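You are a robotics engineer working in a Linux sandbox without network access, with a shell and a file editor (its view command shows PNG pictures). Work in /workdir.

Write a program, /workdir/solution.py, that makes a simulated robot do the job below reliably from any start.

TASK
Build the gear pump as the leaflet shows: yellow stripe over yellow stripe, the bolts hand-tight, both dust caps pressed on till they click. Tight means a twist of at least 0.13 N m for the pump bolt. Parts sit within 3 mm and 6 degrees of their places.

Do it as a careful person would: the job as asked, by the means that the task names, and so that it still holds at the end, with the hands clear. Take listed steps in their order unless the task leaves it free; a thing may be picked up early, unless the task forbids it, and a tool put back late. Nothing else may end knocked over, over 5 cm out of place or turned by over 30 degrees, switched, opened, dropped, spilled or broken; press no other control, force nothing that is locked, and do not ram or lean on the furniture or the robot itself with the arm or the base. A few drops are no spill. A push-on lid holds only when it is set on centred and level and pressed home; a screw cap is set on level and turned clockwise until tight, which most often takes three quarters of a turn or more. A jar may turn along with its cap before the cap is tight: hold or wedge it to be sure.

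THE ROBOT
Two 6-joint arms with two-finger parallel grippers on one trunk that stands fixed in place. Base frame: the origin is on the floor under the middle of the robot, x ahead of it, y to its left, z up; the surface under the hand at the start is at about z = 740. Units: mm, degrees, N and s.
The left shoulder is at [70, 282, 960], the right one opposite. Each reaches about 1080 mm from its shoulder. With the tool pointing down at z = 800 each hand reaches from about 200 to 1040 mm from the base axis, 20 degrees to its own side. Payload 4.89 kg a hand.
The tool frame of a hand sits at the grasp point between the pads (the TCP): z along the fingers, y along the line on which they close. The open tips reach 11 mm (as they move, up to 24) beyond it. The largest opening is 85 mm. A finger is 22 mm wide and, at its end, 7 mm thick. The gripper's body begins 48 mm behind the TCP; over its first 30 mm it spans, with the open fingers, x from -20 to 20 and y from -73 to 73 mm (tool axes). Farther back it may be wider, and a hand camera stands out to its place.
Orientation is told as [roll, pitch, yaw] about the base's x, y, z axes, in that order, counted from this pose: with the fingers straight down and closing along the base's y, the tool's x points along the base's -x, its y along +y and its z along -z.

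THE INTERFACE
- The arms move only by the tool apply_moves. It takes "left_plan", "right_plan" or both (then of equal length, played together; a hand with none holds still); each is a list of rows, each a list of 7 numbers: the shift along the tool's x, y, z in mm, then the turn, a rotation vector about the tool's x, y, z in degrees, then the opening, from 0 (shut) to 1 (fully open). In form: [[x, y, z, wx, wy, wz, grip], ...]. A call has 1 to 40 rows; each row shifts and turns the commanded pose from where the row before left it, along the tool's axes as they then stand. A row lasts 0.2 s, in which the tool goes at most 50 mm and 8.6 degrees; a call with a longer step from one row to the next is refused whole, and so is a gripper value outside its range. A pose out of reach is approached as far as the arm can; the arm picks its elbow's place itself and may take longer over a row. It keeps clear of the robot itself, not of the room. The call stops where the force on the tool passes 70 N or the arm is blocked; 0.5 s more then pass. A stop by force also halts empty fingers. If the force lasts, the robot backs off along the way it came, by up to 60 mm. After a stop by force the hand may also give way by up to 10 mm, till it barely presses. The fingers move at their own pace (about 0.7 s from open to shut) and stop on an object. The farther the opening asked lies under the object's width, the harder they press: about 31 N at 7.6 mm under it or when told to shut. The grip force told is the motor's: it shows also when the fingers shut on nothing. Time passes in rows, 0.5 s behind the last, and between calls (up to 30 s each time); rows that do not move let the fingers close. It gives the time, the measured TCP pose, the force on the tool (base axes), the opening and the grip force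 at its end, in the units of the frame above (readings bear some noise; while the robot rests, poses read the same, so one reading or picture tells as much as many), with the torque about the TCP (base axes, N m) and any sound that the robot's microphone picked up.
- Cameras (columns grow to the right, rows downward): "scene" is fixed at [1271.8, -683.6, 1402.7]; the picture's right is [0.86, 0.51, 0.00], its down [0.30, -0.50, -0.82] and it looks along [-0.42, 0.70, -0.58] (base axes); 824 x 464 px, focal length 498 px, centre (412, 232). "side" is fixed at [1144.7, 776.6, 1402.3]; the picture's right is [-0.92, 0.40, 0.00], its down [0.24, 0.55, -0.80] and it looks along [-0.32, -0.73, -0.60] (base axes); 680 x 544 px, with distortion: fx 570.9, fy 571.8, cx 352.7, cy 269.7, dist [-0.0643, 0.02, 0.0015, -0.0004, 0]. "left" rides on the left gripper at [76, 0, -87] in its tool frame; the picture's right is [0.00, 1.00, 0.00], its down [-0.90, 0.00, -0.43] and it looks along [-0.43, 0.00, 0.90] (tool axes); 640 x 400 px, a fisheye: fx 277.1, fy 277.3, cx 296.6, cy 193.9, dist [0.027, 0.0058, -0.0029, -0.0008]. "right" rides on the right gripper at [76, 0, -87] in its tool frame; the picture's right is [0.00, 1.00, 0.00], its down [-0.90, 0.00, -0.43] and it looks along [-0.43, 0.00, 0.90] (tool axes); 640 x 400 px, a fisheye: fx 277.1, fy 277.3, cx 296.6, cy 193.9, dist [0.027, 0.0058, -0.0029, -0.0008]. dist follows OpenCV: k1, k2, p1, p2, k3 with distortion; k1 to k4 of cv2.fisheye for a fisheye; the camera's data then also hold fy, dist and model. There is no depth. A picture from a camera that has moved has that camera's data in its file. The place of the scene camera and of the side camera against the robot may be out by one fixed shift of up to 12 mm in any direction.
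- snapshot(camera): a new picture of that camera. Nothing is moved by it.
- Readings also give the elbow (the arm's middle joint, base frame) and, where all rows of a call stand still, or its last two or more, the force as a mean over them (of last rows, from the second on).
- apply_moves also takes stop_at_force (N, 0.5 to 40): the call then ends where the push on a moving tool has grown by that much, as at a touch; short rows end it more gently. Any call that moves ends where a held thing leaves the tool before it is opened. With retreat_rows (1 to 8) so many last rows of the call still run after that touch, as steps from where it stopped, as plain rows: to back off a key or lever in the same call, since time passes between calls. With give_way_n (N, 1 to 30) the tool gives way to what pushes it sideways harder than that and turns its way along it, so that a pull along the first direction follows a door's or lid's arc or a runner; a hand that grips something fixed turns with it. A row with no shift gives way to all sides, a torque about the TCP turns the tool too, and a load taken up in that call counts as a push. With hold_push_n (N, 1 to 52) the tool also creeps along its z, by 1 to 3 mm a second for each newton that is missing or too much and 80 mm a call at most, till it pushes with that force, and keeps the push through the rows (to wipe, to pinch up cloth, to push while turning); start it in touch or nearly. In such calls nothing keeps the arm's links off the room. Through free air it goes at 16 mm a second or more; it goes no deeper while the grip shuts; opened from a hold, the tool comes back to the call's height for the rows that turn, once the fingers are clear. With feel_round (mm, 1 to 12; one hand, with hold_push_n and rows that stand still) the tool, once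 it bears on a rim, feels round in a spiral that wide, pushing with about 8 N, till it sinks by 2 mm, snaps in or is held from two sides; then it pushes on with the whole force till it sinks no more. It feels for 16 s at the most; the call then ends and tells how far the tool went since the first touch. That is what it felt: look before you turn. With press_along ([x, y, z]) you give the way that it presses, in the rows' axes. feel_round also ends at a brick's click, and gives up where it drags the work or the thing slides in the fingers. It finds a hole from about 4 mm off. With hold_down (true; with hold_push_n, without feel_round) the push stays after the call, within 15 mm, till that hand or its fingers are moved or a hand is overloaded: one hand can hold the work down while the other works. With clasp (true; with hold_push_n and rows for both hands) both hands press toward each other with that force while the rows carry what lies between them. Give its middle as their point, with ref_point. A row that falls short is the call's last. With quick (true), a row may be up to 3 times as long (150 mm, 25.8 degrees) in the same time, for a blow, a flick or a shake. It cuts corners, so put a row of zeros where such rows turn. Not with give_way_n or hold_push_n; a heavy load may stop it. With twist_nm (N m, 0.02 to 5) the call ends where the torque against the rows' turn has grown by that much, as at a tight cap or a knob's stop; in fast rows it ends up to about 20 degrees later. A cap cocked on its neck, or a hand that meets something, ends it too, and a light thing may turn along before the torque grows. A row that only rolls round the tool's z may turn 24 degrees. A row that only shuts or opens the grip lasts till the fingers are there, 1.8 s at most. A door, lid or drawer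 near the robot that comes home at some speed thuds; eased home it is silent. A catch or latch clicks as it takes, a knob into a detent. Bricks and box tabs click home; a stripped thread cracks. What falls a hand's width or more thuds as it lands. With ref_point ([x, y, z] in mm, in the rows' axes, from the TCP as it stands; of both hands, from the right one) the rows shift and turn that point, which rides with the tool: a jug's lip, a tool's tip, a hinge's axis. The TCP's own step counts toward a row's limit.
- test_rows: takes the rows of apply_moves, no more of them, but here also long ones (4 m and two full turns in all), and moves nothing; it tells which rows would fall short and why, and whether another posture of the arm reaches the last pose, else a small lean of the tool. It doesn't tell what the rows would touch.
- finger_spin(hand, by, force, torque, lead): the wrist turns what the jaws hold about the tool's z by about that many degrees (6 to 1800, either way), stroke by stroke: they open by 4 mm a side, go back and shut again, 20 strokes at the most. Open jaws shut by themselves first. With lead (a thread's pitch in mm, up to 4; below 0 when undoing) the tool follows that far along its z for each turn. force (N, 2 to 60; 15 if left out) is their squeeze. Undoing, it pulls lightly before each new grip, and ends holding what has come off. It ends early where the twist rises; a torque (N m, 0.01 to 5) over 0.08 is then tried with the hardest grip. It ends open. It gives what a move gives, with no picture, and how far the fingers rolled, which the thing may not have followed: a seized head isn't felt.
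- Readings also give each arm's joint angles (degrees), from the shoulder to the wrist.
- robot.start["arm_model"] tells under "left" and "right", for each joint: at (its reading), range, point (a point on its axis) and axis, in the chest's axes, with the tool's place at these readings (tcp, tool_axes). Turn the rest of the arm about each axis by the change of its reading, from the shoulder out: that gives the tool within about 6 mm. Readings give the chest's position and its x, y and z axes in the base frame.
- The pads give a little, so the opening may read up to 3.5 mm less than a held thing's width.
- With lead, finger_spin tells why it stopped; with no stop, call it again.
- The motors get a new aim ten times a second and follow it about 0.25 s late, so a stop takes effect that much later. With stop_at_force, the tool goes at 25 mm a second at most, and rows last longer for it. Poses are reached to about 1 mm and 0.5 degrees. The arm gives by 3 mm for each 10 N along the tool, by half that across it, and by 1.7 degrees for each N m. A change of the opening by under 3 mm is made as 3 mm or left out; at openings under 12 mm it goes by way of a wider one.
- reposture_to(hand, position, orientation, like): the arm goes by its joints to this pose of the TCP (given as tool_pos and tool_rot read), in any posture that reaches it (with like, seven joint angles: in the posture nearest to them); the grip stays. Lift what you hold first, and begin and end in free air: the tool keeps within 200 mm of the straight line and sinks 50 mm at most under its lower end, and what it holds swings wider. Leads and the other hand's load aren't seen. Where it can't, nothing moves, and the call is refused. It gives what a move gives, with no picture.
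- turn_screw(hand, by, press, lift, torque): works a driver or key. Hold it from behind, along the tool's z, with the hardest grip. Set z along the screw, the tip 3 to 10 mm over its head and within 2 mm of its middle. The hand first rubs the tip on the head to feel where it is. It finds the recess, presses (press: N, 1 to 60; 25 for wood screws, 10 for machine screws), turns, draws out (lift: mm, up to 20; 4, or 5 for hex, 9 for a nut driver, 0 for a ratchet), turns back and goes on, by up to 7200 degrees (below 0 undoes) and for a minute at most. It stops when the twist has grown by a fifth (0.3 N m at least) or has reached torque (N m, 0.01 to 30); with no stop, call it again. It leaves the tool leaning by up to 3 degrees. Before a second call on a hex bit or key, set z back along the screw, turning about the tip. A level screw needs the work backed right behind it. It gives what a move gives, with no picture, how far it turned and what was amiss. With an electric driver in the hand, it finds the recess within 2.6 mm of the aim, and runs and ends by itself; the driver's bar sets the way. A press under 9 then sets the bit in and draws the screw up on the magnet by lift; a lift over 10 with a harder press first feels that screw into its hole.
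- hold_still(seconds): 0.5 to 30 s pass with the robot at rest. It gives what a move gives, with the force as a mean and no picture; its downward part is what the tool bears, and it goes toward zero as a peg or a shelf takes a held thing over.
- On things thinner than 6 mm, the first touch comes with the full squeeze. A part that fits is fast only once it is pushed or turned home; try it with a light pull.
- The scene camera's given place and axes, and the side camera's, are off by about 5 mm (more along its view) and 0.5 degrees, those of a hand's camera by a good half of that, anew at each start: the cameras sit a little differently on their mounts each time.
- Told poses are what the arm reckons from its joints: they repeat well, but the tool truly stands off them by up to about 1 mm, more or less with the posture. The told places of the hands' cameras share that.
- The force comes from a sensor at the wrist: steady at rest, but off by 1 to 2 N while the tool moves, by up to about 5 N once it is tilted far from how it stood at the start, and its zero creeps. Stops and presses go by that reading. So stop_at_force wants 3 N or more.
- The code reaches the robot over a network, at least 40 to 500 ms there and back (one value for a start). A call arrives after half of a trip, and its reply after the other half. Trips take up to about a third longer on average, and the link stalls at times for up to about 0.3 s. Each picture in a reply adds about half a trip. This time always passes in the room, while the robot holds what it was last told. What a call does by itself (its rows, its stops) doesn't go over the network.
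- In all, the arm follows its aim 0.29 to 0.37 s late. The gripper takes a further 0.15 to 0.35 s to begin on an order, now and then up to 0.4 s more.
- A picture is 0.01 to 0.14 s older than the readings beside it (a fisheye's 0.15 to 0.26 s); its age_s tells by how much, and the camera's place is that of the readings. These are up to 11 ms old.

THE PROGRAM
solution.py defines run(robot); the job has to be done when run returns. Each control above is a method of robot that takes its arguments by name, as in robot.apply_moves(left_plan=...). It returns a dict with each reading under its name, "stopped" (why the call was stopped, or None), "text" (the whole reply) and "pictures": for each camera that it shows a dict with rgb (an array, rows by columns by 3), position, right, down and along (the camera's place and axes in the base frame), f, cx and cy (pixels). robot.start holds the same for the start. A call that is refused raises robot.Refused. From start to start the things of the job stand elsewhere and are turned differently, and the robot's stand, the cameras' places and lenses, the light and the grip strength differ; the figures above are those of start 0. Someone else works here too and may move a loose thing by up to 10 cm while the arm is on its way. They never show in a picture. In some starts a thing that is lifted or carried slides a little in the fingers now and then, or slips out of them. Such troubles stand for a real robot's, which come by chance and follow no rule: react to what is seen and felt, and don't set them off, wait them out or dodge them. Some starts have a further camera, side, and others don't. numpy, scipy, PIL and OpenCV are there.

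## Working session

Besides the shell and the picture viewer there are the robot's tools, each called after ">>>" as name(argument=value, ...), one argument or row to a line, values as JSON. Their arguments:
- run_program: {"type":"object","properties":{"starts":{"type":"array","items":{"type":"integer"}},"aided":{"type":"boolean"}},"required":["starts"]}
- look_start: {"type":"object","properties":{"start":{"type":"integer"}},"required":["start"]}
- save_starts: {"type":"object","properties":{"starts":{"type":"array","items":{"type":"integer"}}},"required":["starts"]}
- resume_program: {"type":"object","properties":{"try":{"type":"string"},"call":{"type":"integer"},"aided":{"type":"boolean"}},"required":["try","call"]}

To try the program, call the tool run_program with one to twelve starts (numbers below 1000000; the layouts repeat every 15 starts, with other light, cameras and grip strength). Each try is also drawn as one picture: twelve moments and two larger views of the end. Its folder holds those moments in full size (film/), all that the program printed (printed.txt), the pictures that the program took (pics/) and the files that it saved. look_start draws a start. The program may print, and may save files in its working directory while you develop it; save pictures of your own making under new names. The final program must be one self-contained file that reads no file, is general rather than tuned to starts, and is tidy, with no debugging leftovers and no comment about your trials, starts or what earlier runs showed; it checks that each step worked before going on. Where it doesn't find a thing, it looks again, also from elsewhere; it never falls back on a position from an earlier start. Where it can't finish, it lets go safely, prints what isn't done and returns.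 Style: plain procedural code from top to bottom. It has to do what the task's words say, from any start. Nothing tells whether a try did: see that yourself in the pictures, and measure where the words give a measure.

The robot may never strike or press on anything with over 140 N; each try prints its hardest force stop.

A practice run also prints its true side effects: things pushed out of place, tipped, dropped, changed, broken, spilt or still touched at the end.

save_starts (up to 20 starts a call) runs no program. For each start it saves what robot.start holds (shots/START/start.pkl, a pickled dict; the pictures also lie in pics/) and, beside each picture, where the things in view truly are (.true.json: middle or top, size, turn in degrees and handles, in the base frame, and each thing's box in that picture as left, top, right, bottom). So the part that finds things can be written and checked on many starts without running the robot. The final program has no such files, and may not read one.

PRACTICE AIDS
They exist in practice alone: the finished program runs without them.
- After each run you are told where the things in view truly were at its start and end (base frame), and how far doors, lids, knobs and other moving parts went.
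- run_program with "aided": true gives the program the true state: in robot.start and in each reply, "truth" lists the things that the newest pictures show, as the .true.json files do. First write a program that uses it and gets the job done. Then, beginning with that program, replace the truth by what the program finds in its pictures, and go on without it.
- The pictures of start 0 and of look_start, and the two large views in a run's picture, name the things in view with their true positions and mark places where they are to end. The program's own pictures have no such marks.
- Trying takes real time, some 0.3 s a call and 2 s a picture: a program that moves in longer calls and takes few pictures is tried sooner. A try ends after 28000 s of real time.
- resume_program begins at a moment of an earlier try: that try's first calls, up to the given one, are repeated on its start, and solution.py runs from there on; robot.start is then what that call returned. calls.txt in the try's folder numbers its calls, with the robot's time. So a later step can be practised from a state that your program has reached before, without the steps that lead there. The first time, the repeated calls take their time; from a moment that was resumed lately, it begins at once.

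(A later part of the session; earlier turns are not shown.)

```bash
cd /workdir; cat src/00_head.py src/05_kit.py src/10_geometry.py src/15_arm.py
```

```text
"""Builds the gear pump as its leaflet shows. Units: mm, degrees, N.

The hands' cameras map the bench and are calibrated on the pump's base. Each part is then
looked at closely, gripped, set down and gripped anew where reach asks for it, worked into
its place under a light push, and checked by touch.
"""
import functools
import itertools

import cv2
import numpy as np
from scipy import ndimage
from scipy.spatial.transform import Rotation

BENCH = 740.0
SIDE = {"left": 1, "right": -1}
DOWN = np.diag([-1.0, 1.0, -1.0, 1.0])
UP = np.array([0.0, 0.0, 1.0])

world = {}


class Trouble(Exception):
    """Something that another attempt may get over."""


# ---------------------------------------------------------------- the kit

# Logarithms of red over green, blue over green and brightness, each relative to the bench mat.
COLOURS = {"mat": (0, 0, 0), "orange": (0.61, -0.2, 0), "slate": (0.08, 0.23, 0.2), "wood": (0.38, -0.2, 0.2),
           "bronze": (0.5, -0.62, 0.1), "steel": (0.16, 0.15, 0.5), "grey": (0.14, 0.17, 0.1),
           "black": (0.16, 0.15, -0.4), "yellow": (0.33, -0.8, 0.4),
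           "red": (1.15, 0.06, 0), "blue": (-0.24, 0.72, 0)}


def slab(colour, size_x, size_y, low, high, corner=4.0, at=(0, 0), edged=True):
    """A box with rounded upright edges; edged says that its outline shows well in pictures."""
    return {"colour": colour, "middle": np.array([*at, (low + high) / 2]), "corner": corner, "edged": edged,
            "half": np.array([size_x, size_y, high - low]) / 2, "chamfer": 0.0}


def rod(colour, diameter, low, high, at=(0, 0), edged=True, chamfer=0.0):
    return dict(slab(colour, diameter, diameter, low, high, diameter / 2, at, edged), chamfer=chamfer)


def pair(x, radius):
    return [(-x, 0, radius), (x, 0, radius)]


BORE_X, DOWEL_X, PORT_Y = 15.5, 46.0, 15.0
BOLT_PLACES = [(-42, -19), (42, 19), (42, -19), (-42, 19)]
BOLT_HOLES = [(x, y, 5.6) for x, y in BOLT_PLACES]
STRIPE_X = -27.5
FOOT_PLATE = 8.0
LEAFLET_ON_FOOT = ((0, -9, 137), (60, 0, 0))

# Each shape stands on z = 0 as in the finished pump; the holes are in its first piece, a cap's from below.
PIECES = {
    "leaflet": [slab(None, 420, 305, -1.5, 1.5, 1)],
    "leaflet foot": [slab("no mat", 420, 190, 0, 6, 1)],
    "base": [slab("slate", 108, 58, 42, 62), slab("orange", 170, 100, 0, FOOT_PLATE, 2, edged=False),
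             *(slab(None, 14, 58, FOOT_PLATE, 42, 1, (x, 0), False) for x in (-46, 46)),
             *(slab(None, 90, 10, 7, FOOT_PLATE, 1, (0, y), False) for y in (-40, 40))],
    "tall rack": [slab("wood", 190, 50, 0, 60)],
    "low rack": [slab("wood", 180, 40, 0, 45)],
    "plate stand": [slab(None, 96, 72, 0, 8.5)],
    "wear plate": [slab("bronze", 108, 58, 0, 8)],
    "housing": [slab("steel", 108, 58, 0, 22)],
    "cover": [slab("black", 108, 58, 0, 28), slab("yellow", 8, 17, 27, 28.2, 0.5, (STRIPE_X, -20.5)),
              rod(None, 15.5, 28, 42, (0, PORT_Y)), rod(None, 10.5, 28, 42, (0, -PORT_Y))],
    "drive gear": [rod("grey", 12, 0, 100, chamfer=1.0), rod("grey", 36, 56, 78, edged=False)],
    "idler gear": [rod("grey", 12, 0, 62, chamfer=1.0), rod("grey", 36, 18, 40, edged=False)],
    "dowel": [rod("grey", 8, 0, 50, chamfer=1.0)],
    "bushing": [rod("bronze", 20, 0, 20, chamfer=0.4)],
    "bolt": [rod("steel", 10, 21, 65), rod("grey", 9, 0, 21), rod("steel", 20, 65, 67), rod("steel", 17, 67, 76)],
    "red cap": [rod("red", 18, 0, 18, chamfer=0.7)],
    "blue cap": [rod("blue", 23, 0, 18, chamfer=0.7)],
}
HOLES = {
    "base": pair(BORE_X, 10.3) + pair(DOWEL_X, 4.2) + BOLT_HOLES,
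    "wear plate": pair(BORE_X, 10.7) + pair(DOWEL_X, 4.4) + BOLT_HOLES,
    "housing": pair(BORE_X, 18.7) + pair(DOWEL_X, 4.4) + BOLT_HOLES,
    "cover": BOLT_HOLES,
    "bushing": [(0, 0, 6.5)],
    "red cap": [(0, 0, 6.0)],
    "blue cap": [(0, 0, 8.5)],
}
SHELVES = {"wear plate": 9, "idler gear": 42, "dowel": 34}
PLATES, CAPS = ("wear plate", "housing", "cover"), ("red cap", "blue cap")
COUNTS = {"wear plate": 1, "housing": 1, "cover": 1, "idler gear": 1, "drive gear": 1, "dowel": 2,
          "bushing": 4, "red cap": 1, "blue cap": 1, "bolt": 4}
SMALL = [kind for kind in COUNTS if kind not in PLATES]

# The leaflet's steps: the part, the place of its foot in the base's frame, and the height at which it first meets a guide.
STEPS = ([("bushing", (x, 0, 50), 62) for x in (-BORE_X, BORE_X)]
         + [("dowel", (x, 0, 50), 62) for x in (-DOWEL_X, DOWEL_X)]
         + [("wear plate", (0, 0, 62), 100), ("idler gear", (BORE_X, 0, 52), 70), ("drive gear", (-BORE_X, 0, 14), 70),
            ("housing", (0, 0, 70), 114)]
         + [("bushing", (x, 0, 92), 114) for x in (-BORE_X, BORE_X)]
         + [("cover", (0, 0, 92.7), 114)]
         + [("bolt", (x, y, 62), 121) for x, y in BOLT_PLACES]
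         + [("red cap", (0, -PORT_Y, 122), 135), ("blue cap", (0, PORT_Y, 122), 135)])
BOLT_TRAVEL = 6.0

# The width by which an upright part is held, and how far down it the fingertips may reach.
HOLDS = {"bushing": (20, 8), "dowel": (8, 30), "idler gear": (12, 44), "drive gear": (12, 82), "bolt": (18, 68.5),
         "red cap": (18, 6), "blue cap": (23, 6), "wear plate": (58, 1), "housing": (58, 4), "cover": (58, 8)}


# ---------------------------------------------------------------- poses and solids

def frame(position=(0, 0, 0), turn=(0, 0, 0)):
    """A 4 x 4 pose from a position and a rotation vector."""
    pose = np.eye(4)
    pose[:3, :3] = cv2.Rodrigues(np.radians(np.array(turn, float)))[0]
    pose[:3, 3] = position
    return pose


def flat(x, y, z, yaw=0.0):
    return frame((x, y, z), (0, 0, yaw))


def pointing(yaw, tilt):
    """The tool pointing down, its fingers swung by tilt away from its camera's side."""
    return flat(0, 0, 0, yaw) @ frame(turn=(0, -tilt, 0)) @ DOWN


def inverse(pose):
    return np.linalg.inv(pose)


def carry(pose, points):
    return np.asarray(points, float) @ pose[:3, :3].T + pose[:3, 3]


def shifted(pose, shift):
    moved = pose.copy()
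    moved[..., :3, 3] += shift
    return moved


def raised(pose, height):
    return shifted(pose, (0, 0, height))


def turned(pose, turn, about):
    """The pose after a turn, given in the base's axes, about a point."""
    return frame(about, turn) @ shifted(pose, -np.asarray(about))


def turn_of(pose):
    return np.degrees(Rotation.from_matrix(pose[..., :3, :3]).as_rotvec())


def yaw_of(pose):
    return np.degrees(np.arctan2(pose[1, 0], pose[0, 0]))


def length(vector):
    return np.sqrt(np.einsum("...i,...i", vector, vector))


def unit(vector):
    return vector / (length(vector)[..., None] + 1e-12)


def ring(radius, count, start=0.0):
    angles = np.radians(start + np.arange(count) * 360 / count)
    return radius * np.stack([np.cos(angles), np.sin(angles), 0 * angles], 1)


def gap(a, b):
    """Distance and angle between two poses."""
    return length(a[..., :3, 3] - b[..., :3, 3]), length(turn_of(inverse(a) @ b))


def between(a, b, step, turn_step=7.0):
    """Poses along the straight way from a to b, without a and with b."""
    distance, angle = gap(a, b)
    count = int(max(1, np.ceil(distance / step), np.ceil(angle / turn_step)))
    turn, shift = turn_of(inverse(a) @ b), b[:3, 3] - a[:3, 3]
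    return [shifted(a @ frame(turn=turn * share), shift * share) for share in np.arange(1, count + 1) / count]


def make_thing(kind, pose, pieces=None):
    pieces = pieces or PIECES[kind]
    low = np.min([piece["middle"] - piece["half"] for piece in pieces], 0)
    high = np.max([piece["middle"] + piece["half"] for piece in pieces], 0)
    return {"kind": kind, "pose": pose, "pieces": pieces, "fitted": False, "middle": (low + high) / 2,
            "corners": np.array(list(itertools.product(*zip(low, high))))}


def middle_of(thing):
    return carry(thing["pose"], thing["middle"])


def top_of(thing):
    """The height of the upper face of a level thing's first piece."""
    body = thing["pieces"][0]
    return carry(thing["pose"], body["middle"])[2] + body["half"][2]


def height_of(kind):
    return max(piece["middle"][2] + piece["half"][2] for piece in PIECES[kind])


def others(*things):
    return [thing for thing in world["things"] if not any(thing is one for one in things)]


def piece_distance(piece, points):
    over = abs(points - piece["middle"]) - piece["half"]
    x, y, z = over[..., 0] + piece["corner"], over[..., 1] + piece["corner"], over[..., 2]
    side = np.hypot(np.maximum(x, 0), np.maximum(y, 0)) + np.minimum(np.maximum(x, y), 0) - piece["corner"]
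    return np.hypot(np.maximum(side, 0), np.maximum(z, 0)) + np.minimum(np.maximum(side, z), 0)


def distance_to(things, points, far=90.0):
    """Each point's distance to the nearest of these things, below 0 inside."""
    nearest = np.full(points.shape[:-1], far)
    for thing in things:
        corners = carry(thing["pose"], thing["corners"])
        near = np.ones(nearest.shape, bool)
        for axis, (low, high) in enumerate(zip(corners.min(0) - far, corners.max(0) + far)):
            near &= (points[..., axis] > low) & (points[..., axis] < high)
        if near.any():
            local = carry(inverse(thing["pose"]), points[near])
            nearest[near] = np.min([nearest[near]] + [piece_distance(piece, local) for piece in thing["pieces"]], 0)
    return nearest


def rim_of(piece, spacing):
    """Points round a piece at the height of its middle, with the way outward at each."""
    corner, (x, y) = piece["corner"], piece["half"][:2] - piece["corner"]
    points, outward = [], []
    for quarter, centre in enumerate(np.array([(x, y, 0), (-x, y, 0), (-x, -y, 0), (x, -y, 0)])):
        count = int(np.ceil(2.5 * corner / spacing))
        ways = ring(1, 4 * count, 45 / count)[quarter * count:(quarter + 1) * count]
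        side, reach = ring(1, 4)[quarter], (y, x)[quarter % 2]
        steps = int(np.ceil(2 * reach / spacing))
        back = (np.arange(steps)[:, None] + 0.5) * 2 * reach / max(steps, 1) * np.cross(side, UP)
        points += [centre + corner * side + back, centre + corner * ways]
        outward += [np.tile(side, (len(back), 1)), ways]
    return piece["middle"] + np.vstack(points), np.vstack(outward)


def skin_of(kind):
    """Points on a part's sides and underside, in its own frame."""
    points = []
    for piece in PIECES[kind]:
        rim, half = rim_of(piece, 14)[0], piece["half"][2] * UP
        points += [rim + share * half for share in np.linspace(-1, 1, 2 + int(half[2] / 8))]
        points += [piece["middle"] + share * (rim - piece["middle"]) - half for share in (0.2, 0.6) if piece["half"][0] > 12]
    return np.vstack(points)


def resting(kind, way):
    """How a thing rests on a level surface at z = 0."""
    if way == "lying" and kind == "bolt":
        return frame((-38, 0, 4.6), (0, 85.2, 0))
    if way == "lying":
        return frame((-height_of(kind) / 2, 0, max(piece["half"][0] for piece in PIECES[kind])), (0, 90, 0))
    return frame((0, 0, height_of(kind)), (180, 0, 0)) if way == "upside down" else np.eye(4)


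# ---------------------------------------------------------------- the arms

UPPER_ARM, FOREARM, WRIST_ASIDE, WRIST_AHEAD, HAND_LENGTH = 425.0, 392.0, 134.0, 100.0, 242.0
CAMERA_PLACE = np.array([76.0, 0.0, -87.0])
# The first joint is kept from swinging outward, since the room beside the robot is not mapped.
JOINT_RANGES = np.array([(-26, 120), (-60, 108), (9, 160), (-20, 250), (18, 162), (-172, 172)], float)


def shoulder_of(hand):
    return np.array([60.0, 420.0 * SIDE[hand], 960.0])


def joints_for(hand, poses):
    """The six joint angles for each tool pose; not finite where the arm cannot take it."""
    side, x, z = SIDE[hand], poses[..., :3, 0], poses[..., :3, 2]
    hub = poses[..., :3, 3] - HAND_LENGTH * z - shoulder_of(hand)
    with np.errstate(invalid="ignore"):
        heading = np.arctan2(hub[..., 1], hub[..., 0]) + side * np.arcsin(WRIST_ASIDE / length(hub[..., :2]))
        ahead = np.stack([np.cos(heading), np.sin(heading), 0 * heading], -1)
        left = np.cross(UP, ahead)
        link = unit(np.cross(z, left))
        wrist = hub - WRIST_AHEAD * link
        out, up = (wrist * ahead).sum(-1), wrist[..., 2]
        elbow = np.arccos((out ** 2 + up ** 2 - UPPER_ARM ** 2 - FOREARM ** 2) / (2 * UPPER_ARM * FOREARM))
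        lift = np.arctan2(out, up) - np.arctan2(FOREARM * np.sin(elbow), UPPER_ARM + FOREARM * np.cos(elbow))
        pitch = lift + elbow + np.arctan2(link[..., 2], (link * ahead).sum(-1))
        swing = np.pi / 2 + side * np.arctan2((z * left).sum(-1), (z * np.cross(left, link)).sum(-1))
        roll = side * np.arctan2((np.cross(link, x) * z).sum(-1), -(link * x).sum(-1))
        joints = np.degrees(np.stack([-side * heading, lift, elbow, pitch, swing, roll], -1))
    return joints


def links_of(hand, joints):
    """The tool poses for these joint angles, and balls (x, y, z, radius) that enclose the arm."""
    side, angles = SIDE[hand], np.radians(joints)[..., None]
    heading, lift, elbow, pitch, swing, roll = np.moveaxis(angles, -2, 0)
    ahead = np.concatenate([np.cos(heading), -side * np.sin(heading), 0 * heading], -1)
    left = np.cross(UP, ahead)
    inward = -side * left
    rising = ahead * np.sin(lift) + UP * np.cos(lift)
    bend = shoulder_of(hand) + UPPER_ARM * rising
    onward = ahead * np.sin(lift + elbow) + UP * np.cos(lift + elbow)
    wrist = bend + FOREARM * onward
    link = ahead * np.cos(lift + elbow - pitch) - UP * np.sin(lift + elbow - pitch)
    hub = wrist + WRIST_ASIDE * inward + WRIST_AHEAD * link
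    z = np.cross(left, link) * np.sin(swing) + inward * np.cos(swing)
    x = side * np.cross(z, link) * np.sin(roll) - link * np.cos(roll)
    poses = np.zeros(z.shape[:-1] + (4, 4))
    poses[..., :3, :], poses[..., 3, 3] = np.stack([x, np.cross(z, x), z, hub + HAND_LENGTH * z], -1), 1
    upper, fore = bend + 138 * inward, bend + 7 * inward
    tubes = [(upper - UPPER_ARM * rising, upper - 140 * rising, 54, 8), (upper - 110 * rising, upper + 19 * inward, 79, 5), (upper, upper, 79, 1),
             (fore, fore + 70 * onward, 57, 3), (fore + 100 * onward, fore + 310 * onward, 39, 9),
             (fore + 330 * onward, fore + 402 * onward, 63, 4), (wrist, wrist + 120 * inward, 44, 5),
             (hub - 115 * link, hub + 10 * link, 44, 5), (hub - 20 * z, hub + 100 * z, 44, 5)]
    balls = [np.concatenate([a + (b - a) * share, radius + 0 * heading], -1)
             for a, b, radius, count in tubes for share in np.linspace(0, 1, count)]
    return poses, np.stack(balls, -2)


def tip_reach(width):
    """How far the fingertips stand beyond the TCP at this opening."""
    return float(np.interp(width, (0, 10, 21, 34, 47, 59, 72, 85), (24, 24.4, 24.1, 23.1, 21.6, 19.4, 15.9, 10.7)))


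def finger_balls(width):
    """The finger on the +y side as balls in the tool's frame: the pad, and the links behind it."""
    y, z = width / 2, tip_reach(width)
    crank = np.interp(width, (0, 58, 85), (56, 62, 62)), np.interp(width, (0, 85), (-64, -88))
    pad = [(x, y + out, z - back, 0) for x in np.linspace(-11, 11, 5)
           for out, back in ((0, 0), (7, 0), (0, 9), (14, 7), (0, 18), (15, 18), (0, 28), (17, 28), (0, 37))]
    links = [ball for x in (-1, 1) for ball in (
        (7 * x, y + 17, z - 40, 6.5), (9 * x, y + 25.5, z - 51, 7), (14 * x, y + 7.5, z - 44.5, 6),
        (9 * x, (y + 25.5 + crank[0]) / 2, (z - 51 + crank[1]) / 2, 8), (9 * x, *crank, 9))]
    return np.array(pad, float), np.array(links)


def hand_balls(width):
    finger = np.vstack(finger_balls(width))
    body = [(x, y, -60, 12) for x in (-8, 8) for y in (-25, 0, 25)]
    body += [(0, 0, -105, 42), (-41, 0, -100, 26), (48, 0, -108, 20), (72, 0, -96, 24), (90, 0, -96, 24)]
    return np.vstack([finger, finger * (1, -1, 1, 1), body])


def within_ranges(joints):
    return ((joints > JOINT_RANGES[:, 0]) & (joints < JOINT_RANGES[:, 1])).all(-1)


def room_at(hand, joints, balls, things):
    """The least distance of the arm and these tool balls to the bench and to each thing, for each row of joint angles."""
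    poses, arm = links_of(hand, joints)
    centres = np.concatenate([arm[..., :3], balls[:, :3] @ poses[:, :3, :3].swapaxes(1, 2) + poses[:, None, :3, 3]], 1)
    radii = np.concatenate([arm[0, :, 3], balls[:, 3]])
    low, high = centres - radii[:, None], centres + radii[:, None]
    room = np.full((1 + len(things), len(joints)), 40.0)
    room[0] = low[..., 2].min(1) - BENCH
    for row, thing in zip(room[1:], things):
        corners = carry(thing["pose"], thing["corners"])
        near = low[..., 2] < corners[:, 2].max() + 40
        near[near] = ((low[near] < corners.max(0) + 40) & (high[near] > corners.min(0) - 40)).all(1)
        which, ball = np.nonzero(near)
        np.minimum.at(row, which, distance_to([thing], centres[near], 110.0) - radii[ball])
    return room


def strain(hand, poses, width, things):
    """How awkward each tool pose is, by its nearness to things and to the joints' ends; infinite where it cannot be."""
    joints = joints_for(hand, poses)
    cost, able = np.full(len(poses), np.inf), within_ranges(joints)
    if able.any():
        joints = joints[able]
        room = room_at(hand, joints, hand_balls(width), things)
        nearness = (6 / (np.maximum(room[1:], 0) + 1) ** 1.3 * (room[1:] < 25)).sum(0)
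        awkward = nearness + (14 / joints[:, 2]) ** 2 + 0.3 * (joints[:, 5] / 172) ** 4
        cost[able] = np.where(room.min(0) > 0.4, awkward, np.inf)
    return cost


def chain(stops):
    """Joint angles in small steps through these stops."""
    pace = np.array([0.7, 0.7, 1.0, 2.0, 2.0, 4.0])
    legs = [np.linspace(a, b, 2 + int((abs(b - a) / pace).sum()))[1:] for a, b in zip(stops, stops[1:])]
    return np.vstack([stops[0]] + legs)


def high_detours(first, last):
    """Joint angles by which the arm may pass over things, the plainest way first."""
    lift, fold = np.array([0, -1, 0, -1, 0, 0]), np.array([0, -0.8, 1, 0.2, 0, 0])
    lifts = sorted(itertools.product((0, 3, 6, 10, 15, 22), repeat=2), key=sum)
    detours = [[first + a * lift, last + b * lift] for a, b in lifts]
    chance = np.random.default_rng(0)
    for _ in range(120):
        a, b, c = chance.uniform(0, (12, 12, 30))
        halfway = first + chance.uniform() * (last - first) + c * lift + chance.normal(0, 20) * fold
        halfway += chance.normal(0, (12, 0, 0, 10, 10, 30))
        detours.append([first + a * lift + chance.uniform(0, 12) * fold, halfway, last + b * lift + chance.uniform(0, 12) * fold])
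    return detours


def low_detours(hand, first, last, balls, things):
    """Joint angles by which the hand keeps close over the bench, so that its load cannot fall far; the lowest way first."""
    ends = links_of(hand, np.array([first, last]))[0]
    share = np.linspace(0, 1, 8 + int(sum(gap(*ends)) / 20))[:, None]
    line = links_of(hand, first + share * (last - first))[0]
    own = (line[:, 2, :3] @ balls[:, :3].T + line[:, 2, 3:] - balls[:, 3]).min(1) - BENCH
    aside, heights, detours = unit(np.cross(UP, (ends[1] - ends[0])[:3, 3])), np.arange(12, 200, 12.0), []
    for bulge in (0, 40, -40, 80, -80, 140, -140):
        way = shifted(line, bulge * np.sin(np.pi * share) * aside - own[:, None] * UP)
        joints = joints_for(hand, np.array([raised(way, height) for height in heights]))
        free = within_ranges(joints)
        free[free] = room_at(hand, joints[free], balls, things).min(0) > 11 if free.any() else []
        floor = np.where(free.any(0), heights[free.argmax(0)], own)
        floor[[0, -1]] = own[[0, -1]]
        floor = (ndimage.maximum_filter1d(floor, 3) - 30 * (len(share) - 1) * abs(share - share.T)).max(1)
        way = shifted(way, floor[:, None] * UP)
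        detours.append((length(np.diff(way[:, :3, 3], axis=0)) @ floor[1:], joints_for(hand, way[1:-1])))
    return [detour for _, detour in sorted(detours, key=lambda pair: pair[0]) if np.isfinite(detour).all()]


def find_route(hand, start, goal, balls, things, loaded):
    """Tool poses from start to goal that keep clear of everything, or None."""
    first, last = ends = joints_for(hand, np.array([start, goal]))
    if not np.isfinite(ends).all():
        return None
    end_room = room_at(hand, ends, balls, things).min(0)
    choices = [(7, detour) for detour in low_detours(hand, first, last, balls, things)] if loaded else []
    for wanted, detour in choices + list(itertools.product((22, 8), high_detours(first, last))):
        joints = chain([first, *detour, last])
        if ((joints < np.minimum(JOINT_RANGES[:, 0], ends.min(0))) | (joints > np.maximum(JOINT_RANGES[:, 1], ends.max(0)))).any():
            continue
        poses = links_of(hand, joints)[0]
        gone = np.r_[0, np.cumsum(length(np.diff(poses[:, :3, 3], axis=0)))]
        need = np.minimum(*(room - 1.5 + 0.25 * np.maximum(way - 50, 0) for room, way in zip(end_room, (gone, gone[-1] - gone))))
        if (room_at(hand, joints, balls, things).min(0) > np.minimum(need, wanted)).all():
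            return poses
    return None
```

```bash
cd /workdir; cat src/20_motion.py src/30_camera.py
```

```text
# ---------------------------------------------------------------- talking to the robot

def note(reply):
    world["reply"] = reply
    world["sounds"] += str(reply.get("heard", ""))
    return reply


def tool_pose(hand):
    reply = world["reply"]
    pose = frame(reply[hand + "_tool_pos"])
    pose[:3, :3] = Rotation.from_euler("xyz", reply[hand + "_tool_rot"], degrees=True).as_matrix()
    return pose @ DOWN


def opening(hand):
    return world["reply"][hand + "_width"]


def play(hand, poses, **options):
    """Runs the commanded pose through these poses. Gives False where the robot stopped early."""
    for first in range(0, len(poses), 40):
        way = np.array([world["aim"][hand], *poses[first:first + 40]])
        steps = inverse(way[:-1]) @ way[1:]
        rows = np.c_[steps[:, :3, 3], turn_of(steps), np.full(len(steps), min(world["grip"][hand] / 85, 1))]
        reply = note(world["robot"].apply_moves(**{hand + "_plan": rows.tolist()}, **options))
        world["aim"][hand], reached = way[-1], tool_pose(hand)
        if reply["stopped"] or "hold_push_n" in options:
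            line = unit(way[-1, :3, 3] - way[0, :3, 3])
            on_line = shifted(way[-1], line * ((reached - way[-1])[:3, 3] @ line))
            distance, angle = gap(on_line, reached)
            world["aim"][hand] = on_line if "stop_at_force" in options and distance < 1.5 and angle < 2 else reached
        if "blocked" in str(reply["stopped"]):
            raise Trouble("the arm was blocked")
        if reply["stopped"]:
            return False
    return True


def take_up_drift(hand):
    """In free air: draws the reckoned commanded pose toward the measured one."""
    aim, reached = world["aim"][hand], tool_pose(hand)
    distance, angle = gap(aim, reached)
    share = 1.0 if distance > 1.5 or angle > 1.2 else 0.4
    world["aim"][hand] = shifted(aim @ frame(turn=share * turn_of(inverse(aim) @ reached)), share * (reached - aim)[:3, 3])


def glide(hand, pose, step=15.0):
    """A straight move through free air."""
    if not play(hand, between(world["aim"][hand], pose, step)):
        raise Trouble("the arm was stopped on its way")
    take_up_drift(hand)


def feel(hand, pose, push, step=3.0):
    """A straight move that ends at a touch. Gives the distance that is left."""
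    start = world["aim"][hand]
    play(hand, between(start, pose, step), stop_at_force=push)
    return (pose - tool_pose(hand))[:3, 3] @ unit((pose - start)[:3, 3])


def press(hand, poses, push, **options):
    """Runs through these poses while pushing straight down."""
    play(hand, poses, hold_push_n=push, press_along=(-world["aim"][hand][2, :3]).tolist(), **options)


def set_grip(hand, width):
    world["grip"][hand] = width
    play(hand, [world["aim"][hand]])


def obstacles(hand, *spared):
    """What this hand has to keep clear of, the other arm's resting place included."""
    idle_arm = make_thing("arm", flat(400, -530 * SIDE[hand], 1060), [slab(None, 700, 300, 0, 450)])
    return others(world["held"] and world["held"]["thing"], *spared) + [idle_arm]


def carried_balls(hand):
    """Balls that enclose the hand and what it holds."""
    held = world["held"]
    if not held:
        return np.vstack([hand_balls(opening(hand)), hand_balls(world["grip"][hand])])
    skin = carry(held["pose"], skin_of(held["thing"]["kind"]))
    return np.vstack([hand_balls(opening(hand)), np.c_[skin, np.zeros(len(skin))]])


def travel(hand, goal):
    """Takes the hand to a pose round everything, slowly at both ends. The other arm makes room first."""
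    if world["busy"] not in (None, hand):
        park(world["busy"])
    world["busy"] = hand
    route = find_route(hand, world["aim"][hand], goal, carried_balls(hand), obstacles(hand), bool(world["held"]))
    if route is None:
        raise Trouble("no free way for the arm")
    distance, angle = gap(route[:-1], route[1:])
    gone = np.cumsum(distance)
    pace, turn_pace = (18, 6) if world["held"] else (36, 7.5)
    rows = np.cumsum(np.maximum(distance / np.minimum(pace, 8 + 0.35 * np.minimum(gone, gone[-1] - gone)), angle / turn_pace))
    chosen = [route[0]] + [route[1:][rows <= row][-1] for row in np.arange(1, rows[-1]) if rows[0] <= row] + [goal]
    if not play(hand, [pose for a, b in zip(chosen, chosen[1:]) for pose in between(a, b, 48, 8.4)]):
        raise Trouble("the arm was stopped on its way")
    take_up_drift(hand)
    distance, angle = gap(world["aim"][hand], goal)
    if distance > 15 or angle > 8:
        raise Trouble("the arm fell short")
    if distance > 1.5 or angle > 1.2:
        glide(hand, goal)


def park(hand):
    travel(hand, flat(600, 520 * SIDE[hand], 1090) @ DOWN)
    world["busy"] = None


def easiest(hand, poses, width, extra=0.0):
    """The tool pose that is least awkward and near at hand, with its cost."""
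    with np.errstate(invalid="ignore"):
        far = np.nan_to_num(abs(joints_for(hand, poses) - joints_for(hand, world["aim"][hand])).max(1))
    cost = strain(hand, poses, width, obstacles(hand)) + far / 400 + extra
    return poses[np.argmin(cost)], cost.min()


def look(hand):
    note(world["robot"].hold_still(seconds=0.5))
    picture = world["robot"].snapshot(camera=hand)["pictures"][hand]
    return make_view(hand, picture, tool_pose(hand), opening(hand))


def slant_of(poses, point):
    """The tangent of the angle from the vertical under which the hand's camera sees a point given in the tool's frame."""
    ray = poses[..., :3, :3] @ (np.array(point) - CAMERA_PLACE)
    return length(ray[..., :2]) / np.maximum(-ray[..., 2], 1)


def viewpoint(hand, point, distance, views):
    """A tool pose for a steep look at a point, from farther off if need be and unlike these views, with its cost."""
    settings = np.array(list(itertools.product(range(0, 360, 15), (-55, -45, -35, -25, -12, 0, 15, 30), (0, 50, 110))))
    poses = np.array([shifted(pointing(yaw, tilt), point) @ frame((0, 0, -distance - more)) for yaw, tilt, more in settings])
    rays = unit(poses[:, :3, :3] @ CAMERA_PLACE + poses[:, :3, 3] - point)
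    alike = sum(3 * np.maximum(1 - length(rays - unit(eye_of(view) - point)) / 0.7, 0) for view in views)
    return easiest(hand, poses, 85, slant_of(poses, (0, 0, distance)) ** 2 + alike + settings[:, 2] / 20)


def looks_at(point, distance, count, hands=SIDE):
    """Views of a point from unlike sides, each by whichever of these hands has the better one."""
    views = []
    for _ in range(count):
        pose, cost, hand = min(((*viewpoint(hand, point, distance, views), hand) for hand in hands),
                               key=lambda choice: choice[1] + 1.5 * (choice[2] != world["busy"]))
        if not np.isfinite(cost):
            raise Trouble("no place to look from")
        travel(hand, pose)
        if world["grip"][hand] < 85:
            set_grip(hand, 85)
        views.append(look(hand))
    return views


# ---------------------------------------------------------------- pictures

def make_view(hand, picture, tool, width):
    """A picture of a hand's camera, with the fingers masked and its colours taken relative to the bench mat."""
    told = np.eye(4)
    told[:3] = np.array([picture[key] for key in ("right", "down", "along", "position")], float).T
    rgb = cv2.GaussianBlur(picture["rgb"].astype(np.float32), (0, 0), 0.6)
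    view = {"hand": hand, "told": told, "dist": [float(k) for k in picture["dist"]],
            "focal": np.array([picture["f"], picture["fy"]]), "centre": np.array([picture["cx"], picture["cy"]])}
    rows, columns = np.indices(rgb.shape[:2])
    free = (np.hypot(columns - picture["cx"], rows - picture["cy"]) < 1.1 * picture["f"]).astype(np.uint8)
    pad, links = finger_balls(width)
    links = (links[:, None, :3] + (links[:, None, 3:] + 3) * np.vstack([np.eye(3), -np.eye(3)])).reshape(-1, 3)
    palm = np.array([(x, y, z) for x in (-22, 22) for y in (0, 40) for z in (-48, -90)])
    knuckle = np.vstack([pad[pad[:, 1] > width / 2, :3], links[links[:, 1] > width / 2 + 8]])
    for mirror, points in itertools.product(((1, 1, 1), (1, -1, 1)), (pad[:, :3], knuckle, np.vstack([links, palm[palm[:, 1] > 0]]), palm)):
        cv2.fillConvexPoly(free, cv2.convexHull(project(view, carry(tool, points * mirror)).round().astype(np.int32)), 0)
    view["free"] = cv2.erode(free, np.ones((3, 3), np.uint8), borderValue=0)
    logs = np.log(rgb + 6)
    red, blue = logs[..., 0] - logs[..., 1], logs[..., 2] - logs[..., 1]
    green = (free > 0) & (red < -0.08) & (blue > red - 0.15) & (blue < 0.12)
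    view["rgb"] = rgb / np.median(rgb[green] if green.sum() > 500 else rgb[free > 0], axis=0)
    return view


def camera_pose(view):
    return view["told"] @ view.get("mount", world["mount"][view["hand"]])


def eye_of(view):
    return camera_pose(view)[:3, 3]


def project(view, points):
    pose = camera_pose(view).astype(points.dtype)
    local = (points - pose[:3, 3]) @ pose[:3, :3]
    radius = np.hypot(local[..., 0], local[..., 1]) + 1e-9
    angle = np.arctan2(radius, local[..., 2])
    a2, k = np.minimum(angle, 1.5) ** 2, view["dist"]
    bent = angle * (1 + a2 * (k[0] + a2 * (k[1] + a2 * (k[2] + a2 * k[3]))))
    return view["centre"] + view["focal"] * local[..., :2] * (bent / radius)[..., None]


def sample(image, pixels):
    """The picture's values at an array of pixel places."""
    places = pixels.astype(np.float32).reshape(-1, pixels.shape[-2], 2)
    values = cv2.remap(image, places[..., 0], places[..., 1], cv2.INTER_LINEAR)
    return values.reshape(pixels.shape[:-1] + image.shape[2:])


def likeness(rgb, colour):
    """From 0 to 1, how like a colour of the kit these values are."""
    logs = np.log(rgb + 0.03)
    red, blue, bright = COLOURS[colour]
    tint = (logs[..., 0] - logs[..., 1] - red) ** 2 + (logs[..., 2] - logs[..., 1] - blue) ** 2
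    shade = (logs[..., 0] + logs[..., 1] + logs[..., 2]) / 3 - bright
    vivid = (red ** 2 + blue ** 2) ** 0.5
    return np.exp(-0.5 * (tint / (0.06 + 0.2 * vivid) ** 2 + (shade / (0.4 + 0.5 * vivid)) ** 2))


# ---------------------------------------------------------------- fitting outlines

def in_sight(points, eye, screens):
    """Whether nothing of these things stands between each point and the eye."""
    rays = points[:, None] + unit(eye - points)[:, None] * np.r_[1.5, 3:60:2.0, 60:120:6.0][:, None]
    return distance_to(screens, rays, 5.0).min(1) > -0.3


def outline_of(thing, pose, eye, screens):
    """The thing's edges that show from the eye, in its own frame: points and their tangents."""
    local = carry(inverse(pose), eye)
    points, tangents = [], []
    for piece in thing["pieces"]:
        if not piece["edged"]:
            continue
        rim, outward = rim_of(piece, np.clip(piece["half"][:2].max() / 3, 2, 5) if piece["half"].max() < 100 else 15)
        facing = (unit(local - rim) * outward).sum(1) > 0.15
        for end in (1, -1):
            edge = rim + end * piece["half"][2] * UP
            face_shows = end * (local[2] - edge[0, 2]) > 0
            shows = facing | face_shows
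            shows &= (distance_to([dict(thing, pose=np.eye(4))], edge + 0.4 * (outward + end * UP)) > 0.2) | (piece["half"][2] < 1)
            points.append((edge - piece["chamfer"] * (outward if face_shows else end * UP))[shows])
            tangents.append(np.cross(UP, outward)[shows])
        if piece["corner"] == piece["half"][0]:
            way = (local - piece["middle"]) * (1, 1, 0)
            sine, spacing = min(piece["corner"] / length(way), 1.0), 2.5 * length(local - piece["middle"]) / length(way)
            along = np.arange(spacing / 2 - piece["half"][2], piece["half"][2] - spacing / 3, spacing)[:, None] * UP
            for side in (1, -1):
                graze = sine * unit(way) + side * np.sqrt(1 - sine ** 2) * np.cross(UP, unit(way))
                points.append(piece["middle"] + piece["corner"] * graze + along)
                tangents.append(np.tile(UP, (len(along), 1)))
    body = thing["pieces"][0]
    face = body["middle"][2] + np.sign(local[2] - body["middle"][2]) * body["half"][2]
    for x, y, radius in [] if thing["kind"] in CAPS and face > 0 else HOLES.get(thing["kind"], []):
        ways = ring(1, int(np.clip(3 * radius, 16, 36)))
        edge = (x, y, face) + radius * ways
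        shows = np.all([np.hypot(edge[:, 0] - a, edge[:, 1] - b) > r - 0.1 for a, b, r in HOLES[thing["kind"]]], 0)
        points.append(edge[shows])
        tangents.append(np.cross(UP, ways)[shows])
    points, tangents = np.vstack(points), np.vstack(tangents)
    shows = in_sight(carry(pose, points), eye, [dict(thing, pose=pose)] + screens)
    return points[shows], tangents[shows]


def find_edges(view, pose, outline, span):
    """For each outline point the nearest strong edge across it: place, normal, weight, and whether it is in view."""
    points = carry(pose, outline[0])
    pixels = project(view, points)
    normal = unit(project(view, points + 0.1 * outline[1] @ pose[:3, :3].T) - pixels)[:, ::-1] * (1, -1)
    offsets = np.arange(-span - 1, span + 1.01, 0.5)
    probes = pixels[:, None] + offsets[None, :, None] * normal[:, None]
    slope = sample(view["rgb"], probes - 0.6 * normal[:, None]) - sample(view["rgb"], probes + 0.6 * normal[:, None])
    fall = length(slope) + 3 * slope.std(2)
    peak = (fall[:, 1:-1] >= fall[:, :-2]) & (fall[:, 1:-1] >= fall[:, 2:])
    best = 1 + np.argmax(peak * np.sqrt(fall[:, 1:-1]) * np.exp(-0.5 * (offsets[1:-1] / span) ** 2), 1)
    each = np.arange(len(best))
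    before, top, after = fall[each, best - 1], fall[each, best], fall[each, best + 1]
    offset = offsets[best] + 0.25 * np.clip((before - after) / np.minimum(before - 2 * top + after, -1e-6), -1, 1)
    seen = sample(view["free"], np.stack([pixels, pixels + offset[:, None] * normal], 1)).min(1) > 0
    weight = seen * peak[each, best - 1] * np.clip((top - 0.04) / 0.15, 0, 1)
    return pixels + offset[:, None] * normal, normal, weight, seen


def fit_edges(thing, scene, spread, spans, screens=()):
    """Fits the numbers that scene(numbers) turns into pairs of a view and the thing's pose.

    Gives the numbers and the share of the visible outline that lies on an edge."""
    spread = np.array(spread, float)
    x = np.zeros(len(spread))
    for span in spans:
        pairs = scene(x * spread)
        outlines = [outline_of(thing, pose, eye_of(view), list(screens)) for view, pose in pairs]
        used = [i for i, outline in enumerate(outlines) if len(outline[0])]
        if not used:
            return x * spread, 0.0
        edges = {i: find_edges(*pairs[i], outlines[i], span) for i in used}
        weight, seen = (np.concatenate([edges[i][column] for i in used]) for column in (2, 3))

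        def misses(numbers):
            moved = scene(numbers * spread)
            return np.concatenate([((project(moved[i][0], carry(moved[i][1], outlines[i][0])) - edges[i][0]) * edges[i][1]).sum(1)
                                   for i in used])

        miss = misses(x)
        slopes = np.stack([(misses(x + 0.01 * step) - miss) / 0.01 for step in np.eye(len(x))], 1)
        change = np.zeros(len(x))
        for _ in range(8):
            trust = weight / (1 + ((miss + slopes @ change) / (0.3 * span)) ** 2)
            change = -np.linalg.solve(slopes.T @ (trust[:, None] * slopes) + 2 * np.eye(len(x)), slopes.T @ (trust * miss) + 2 * x)
        x = x + change
    on_edge = (weight > 0.3) & (abs(miss + slopes @ change) < 1.2)
    return x * spread, on_edge.sum() / max(seen.sum(), 0.3 * len(seen), 12)


def fit_resting(thing, views, screens, spread=3.0, lift=0.01, spans=(5, 3, 2, 1.5)):
    """The pose of a thing at rest that suits these views best, and how well it does. Lift frees its height and lean."""

    def pose_for(numbers):
        return shifted(turned(thing["pose"], numbers[3:], middle_of(thing)), numbers[:3])

    numbers, share = fit_edges(thing, lambda numbers: [(view, pose_for(numbers)) for view in views],
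                               (spread, spread, lift, lift, lift, spread), spans, screens)
    return pose_for(numbers), share
```

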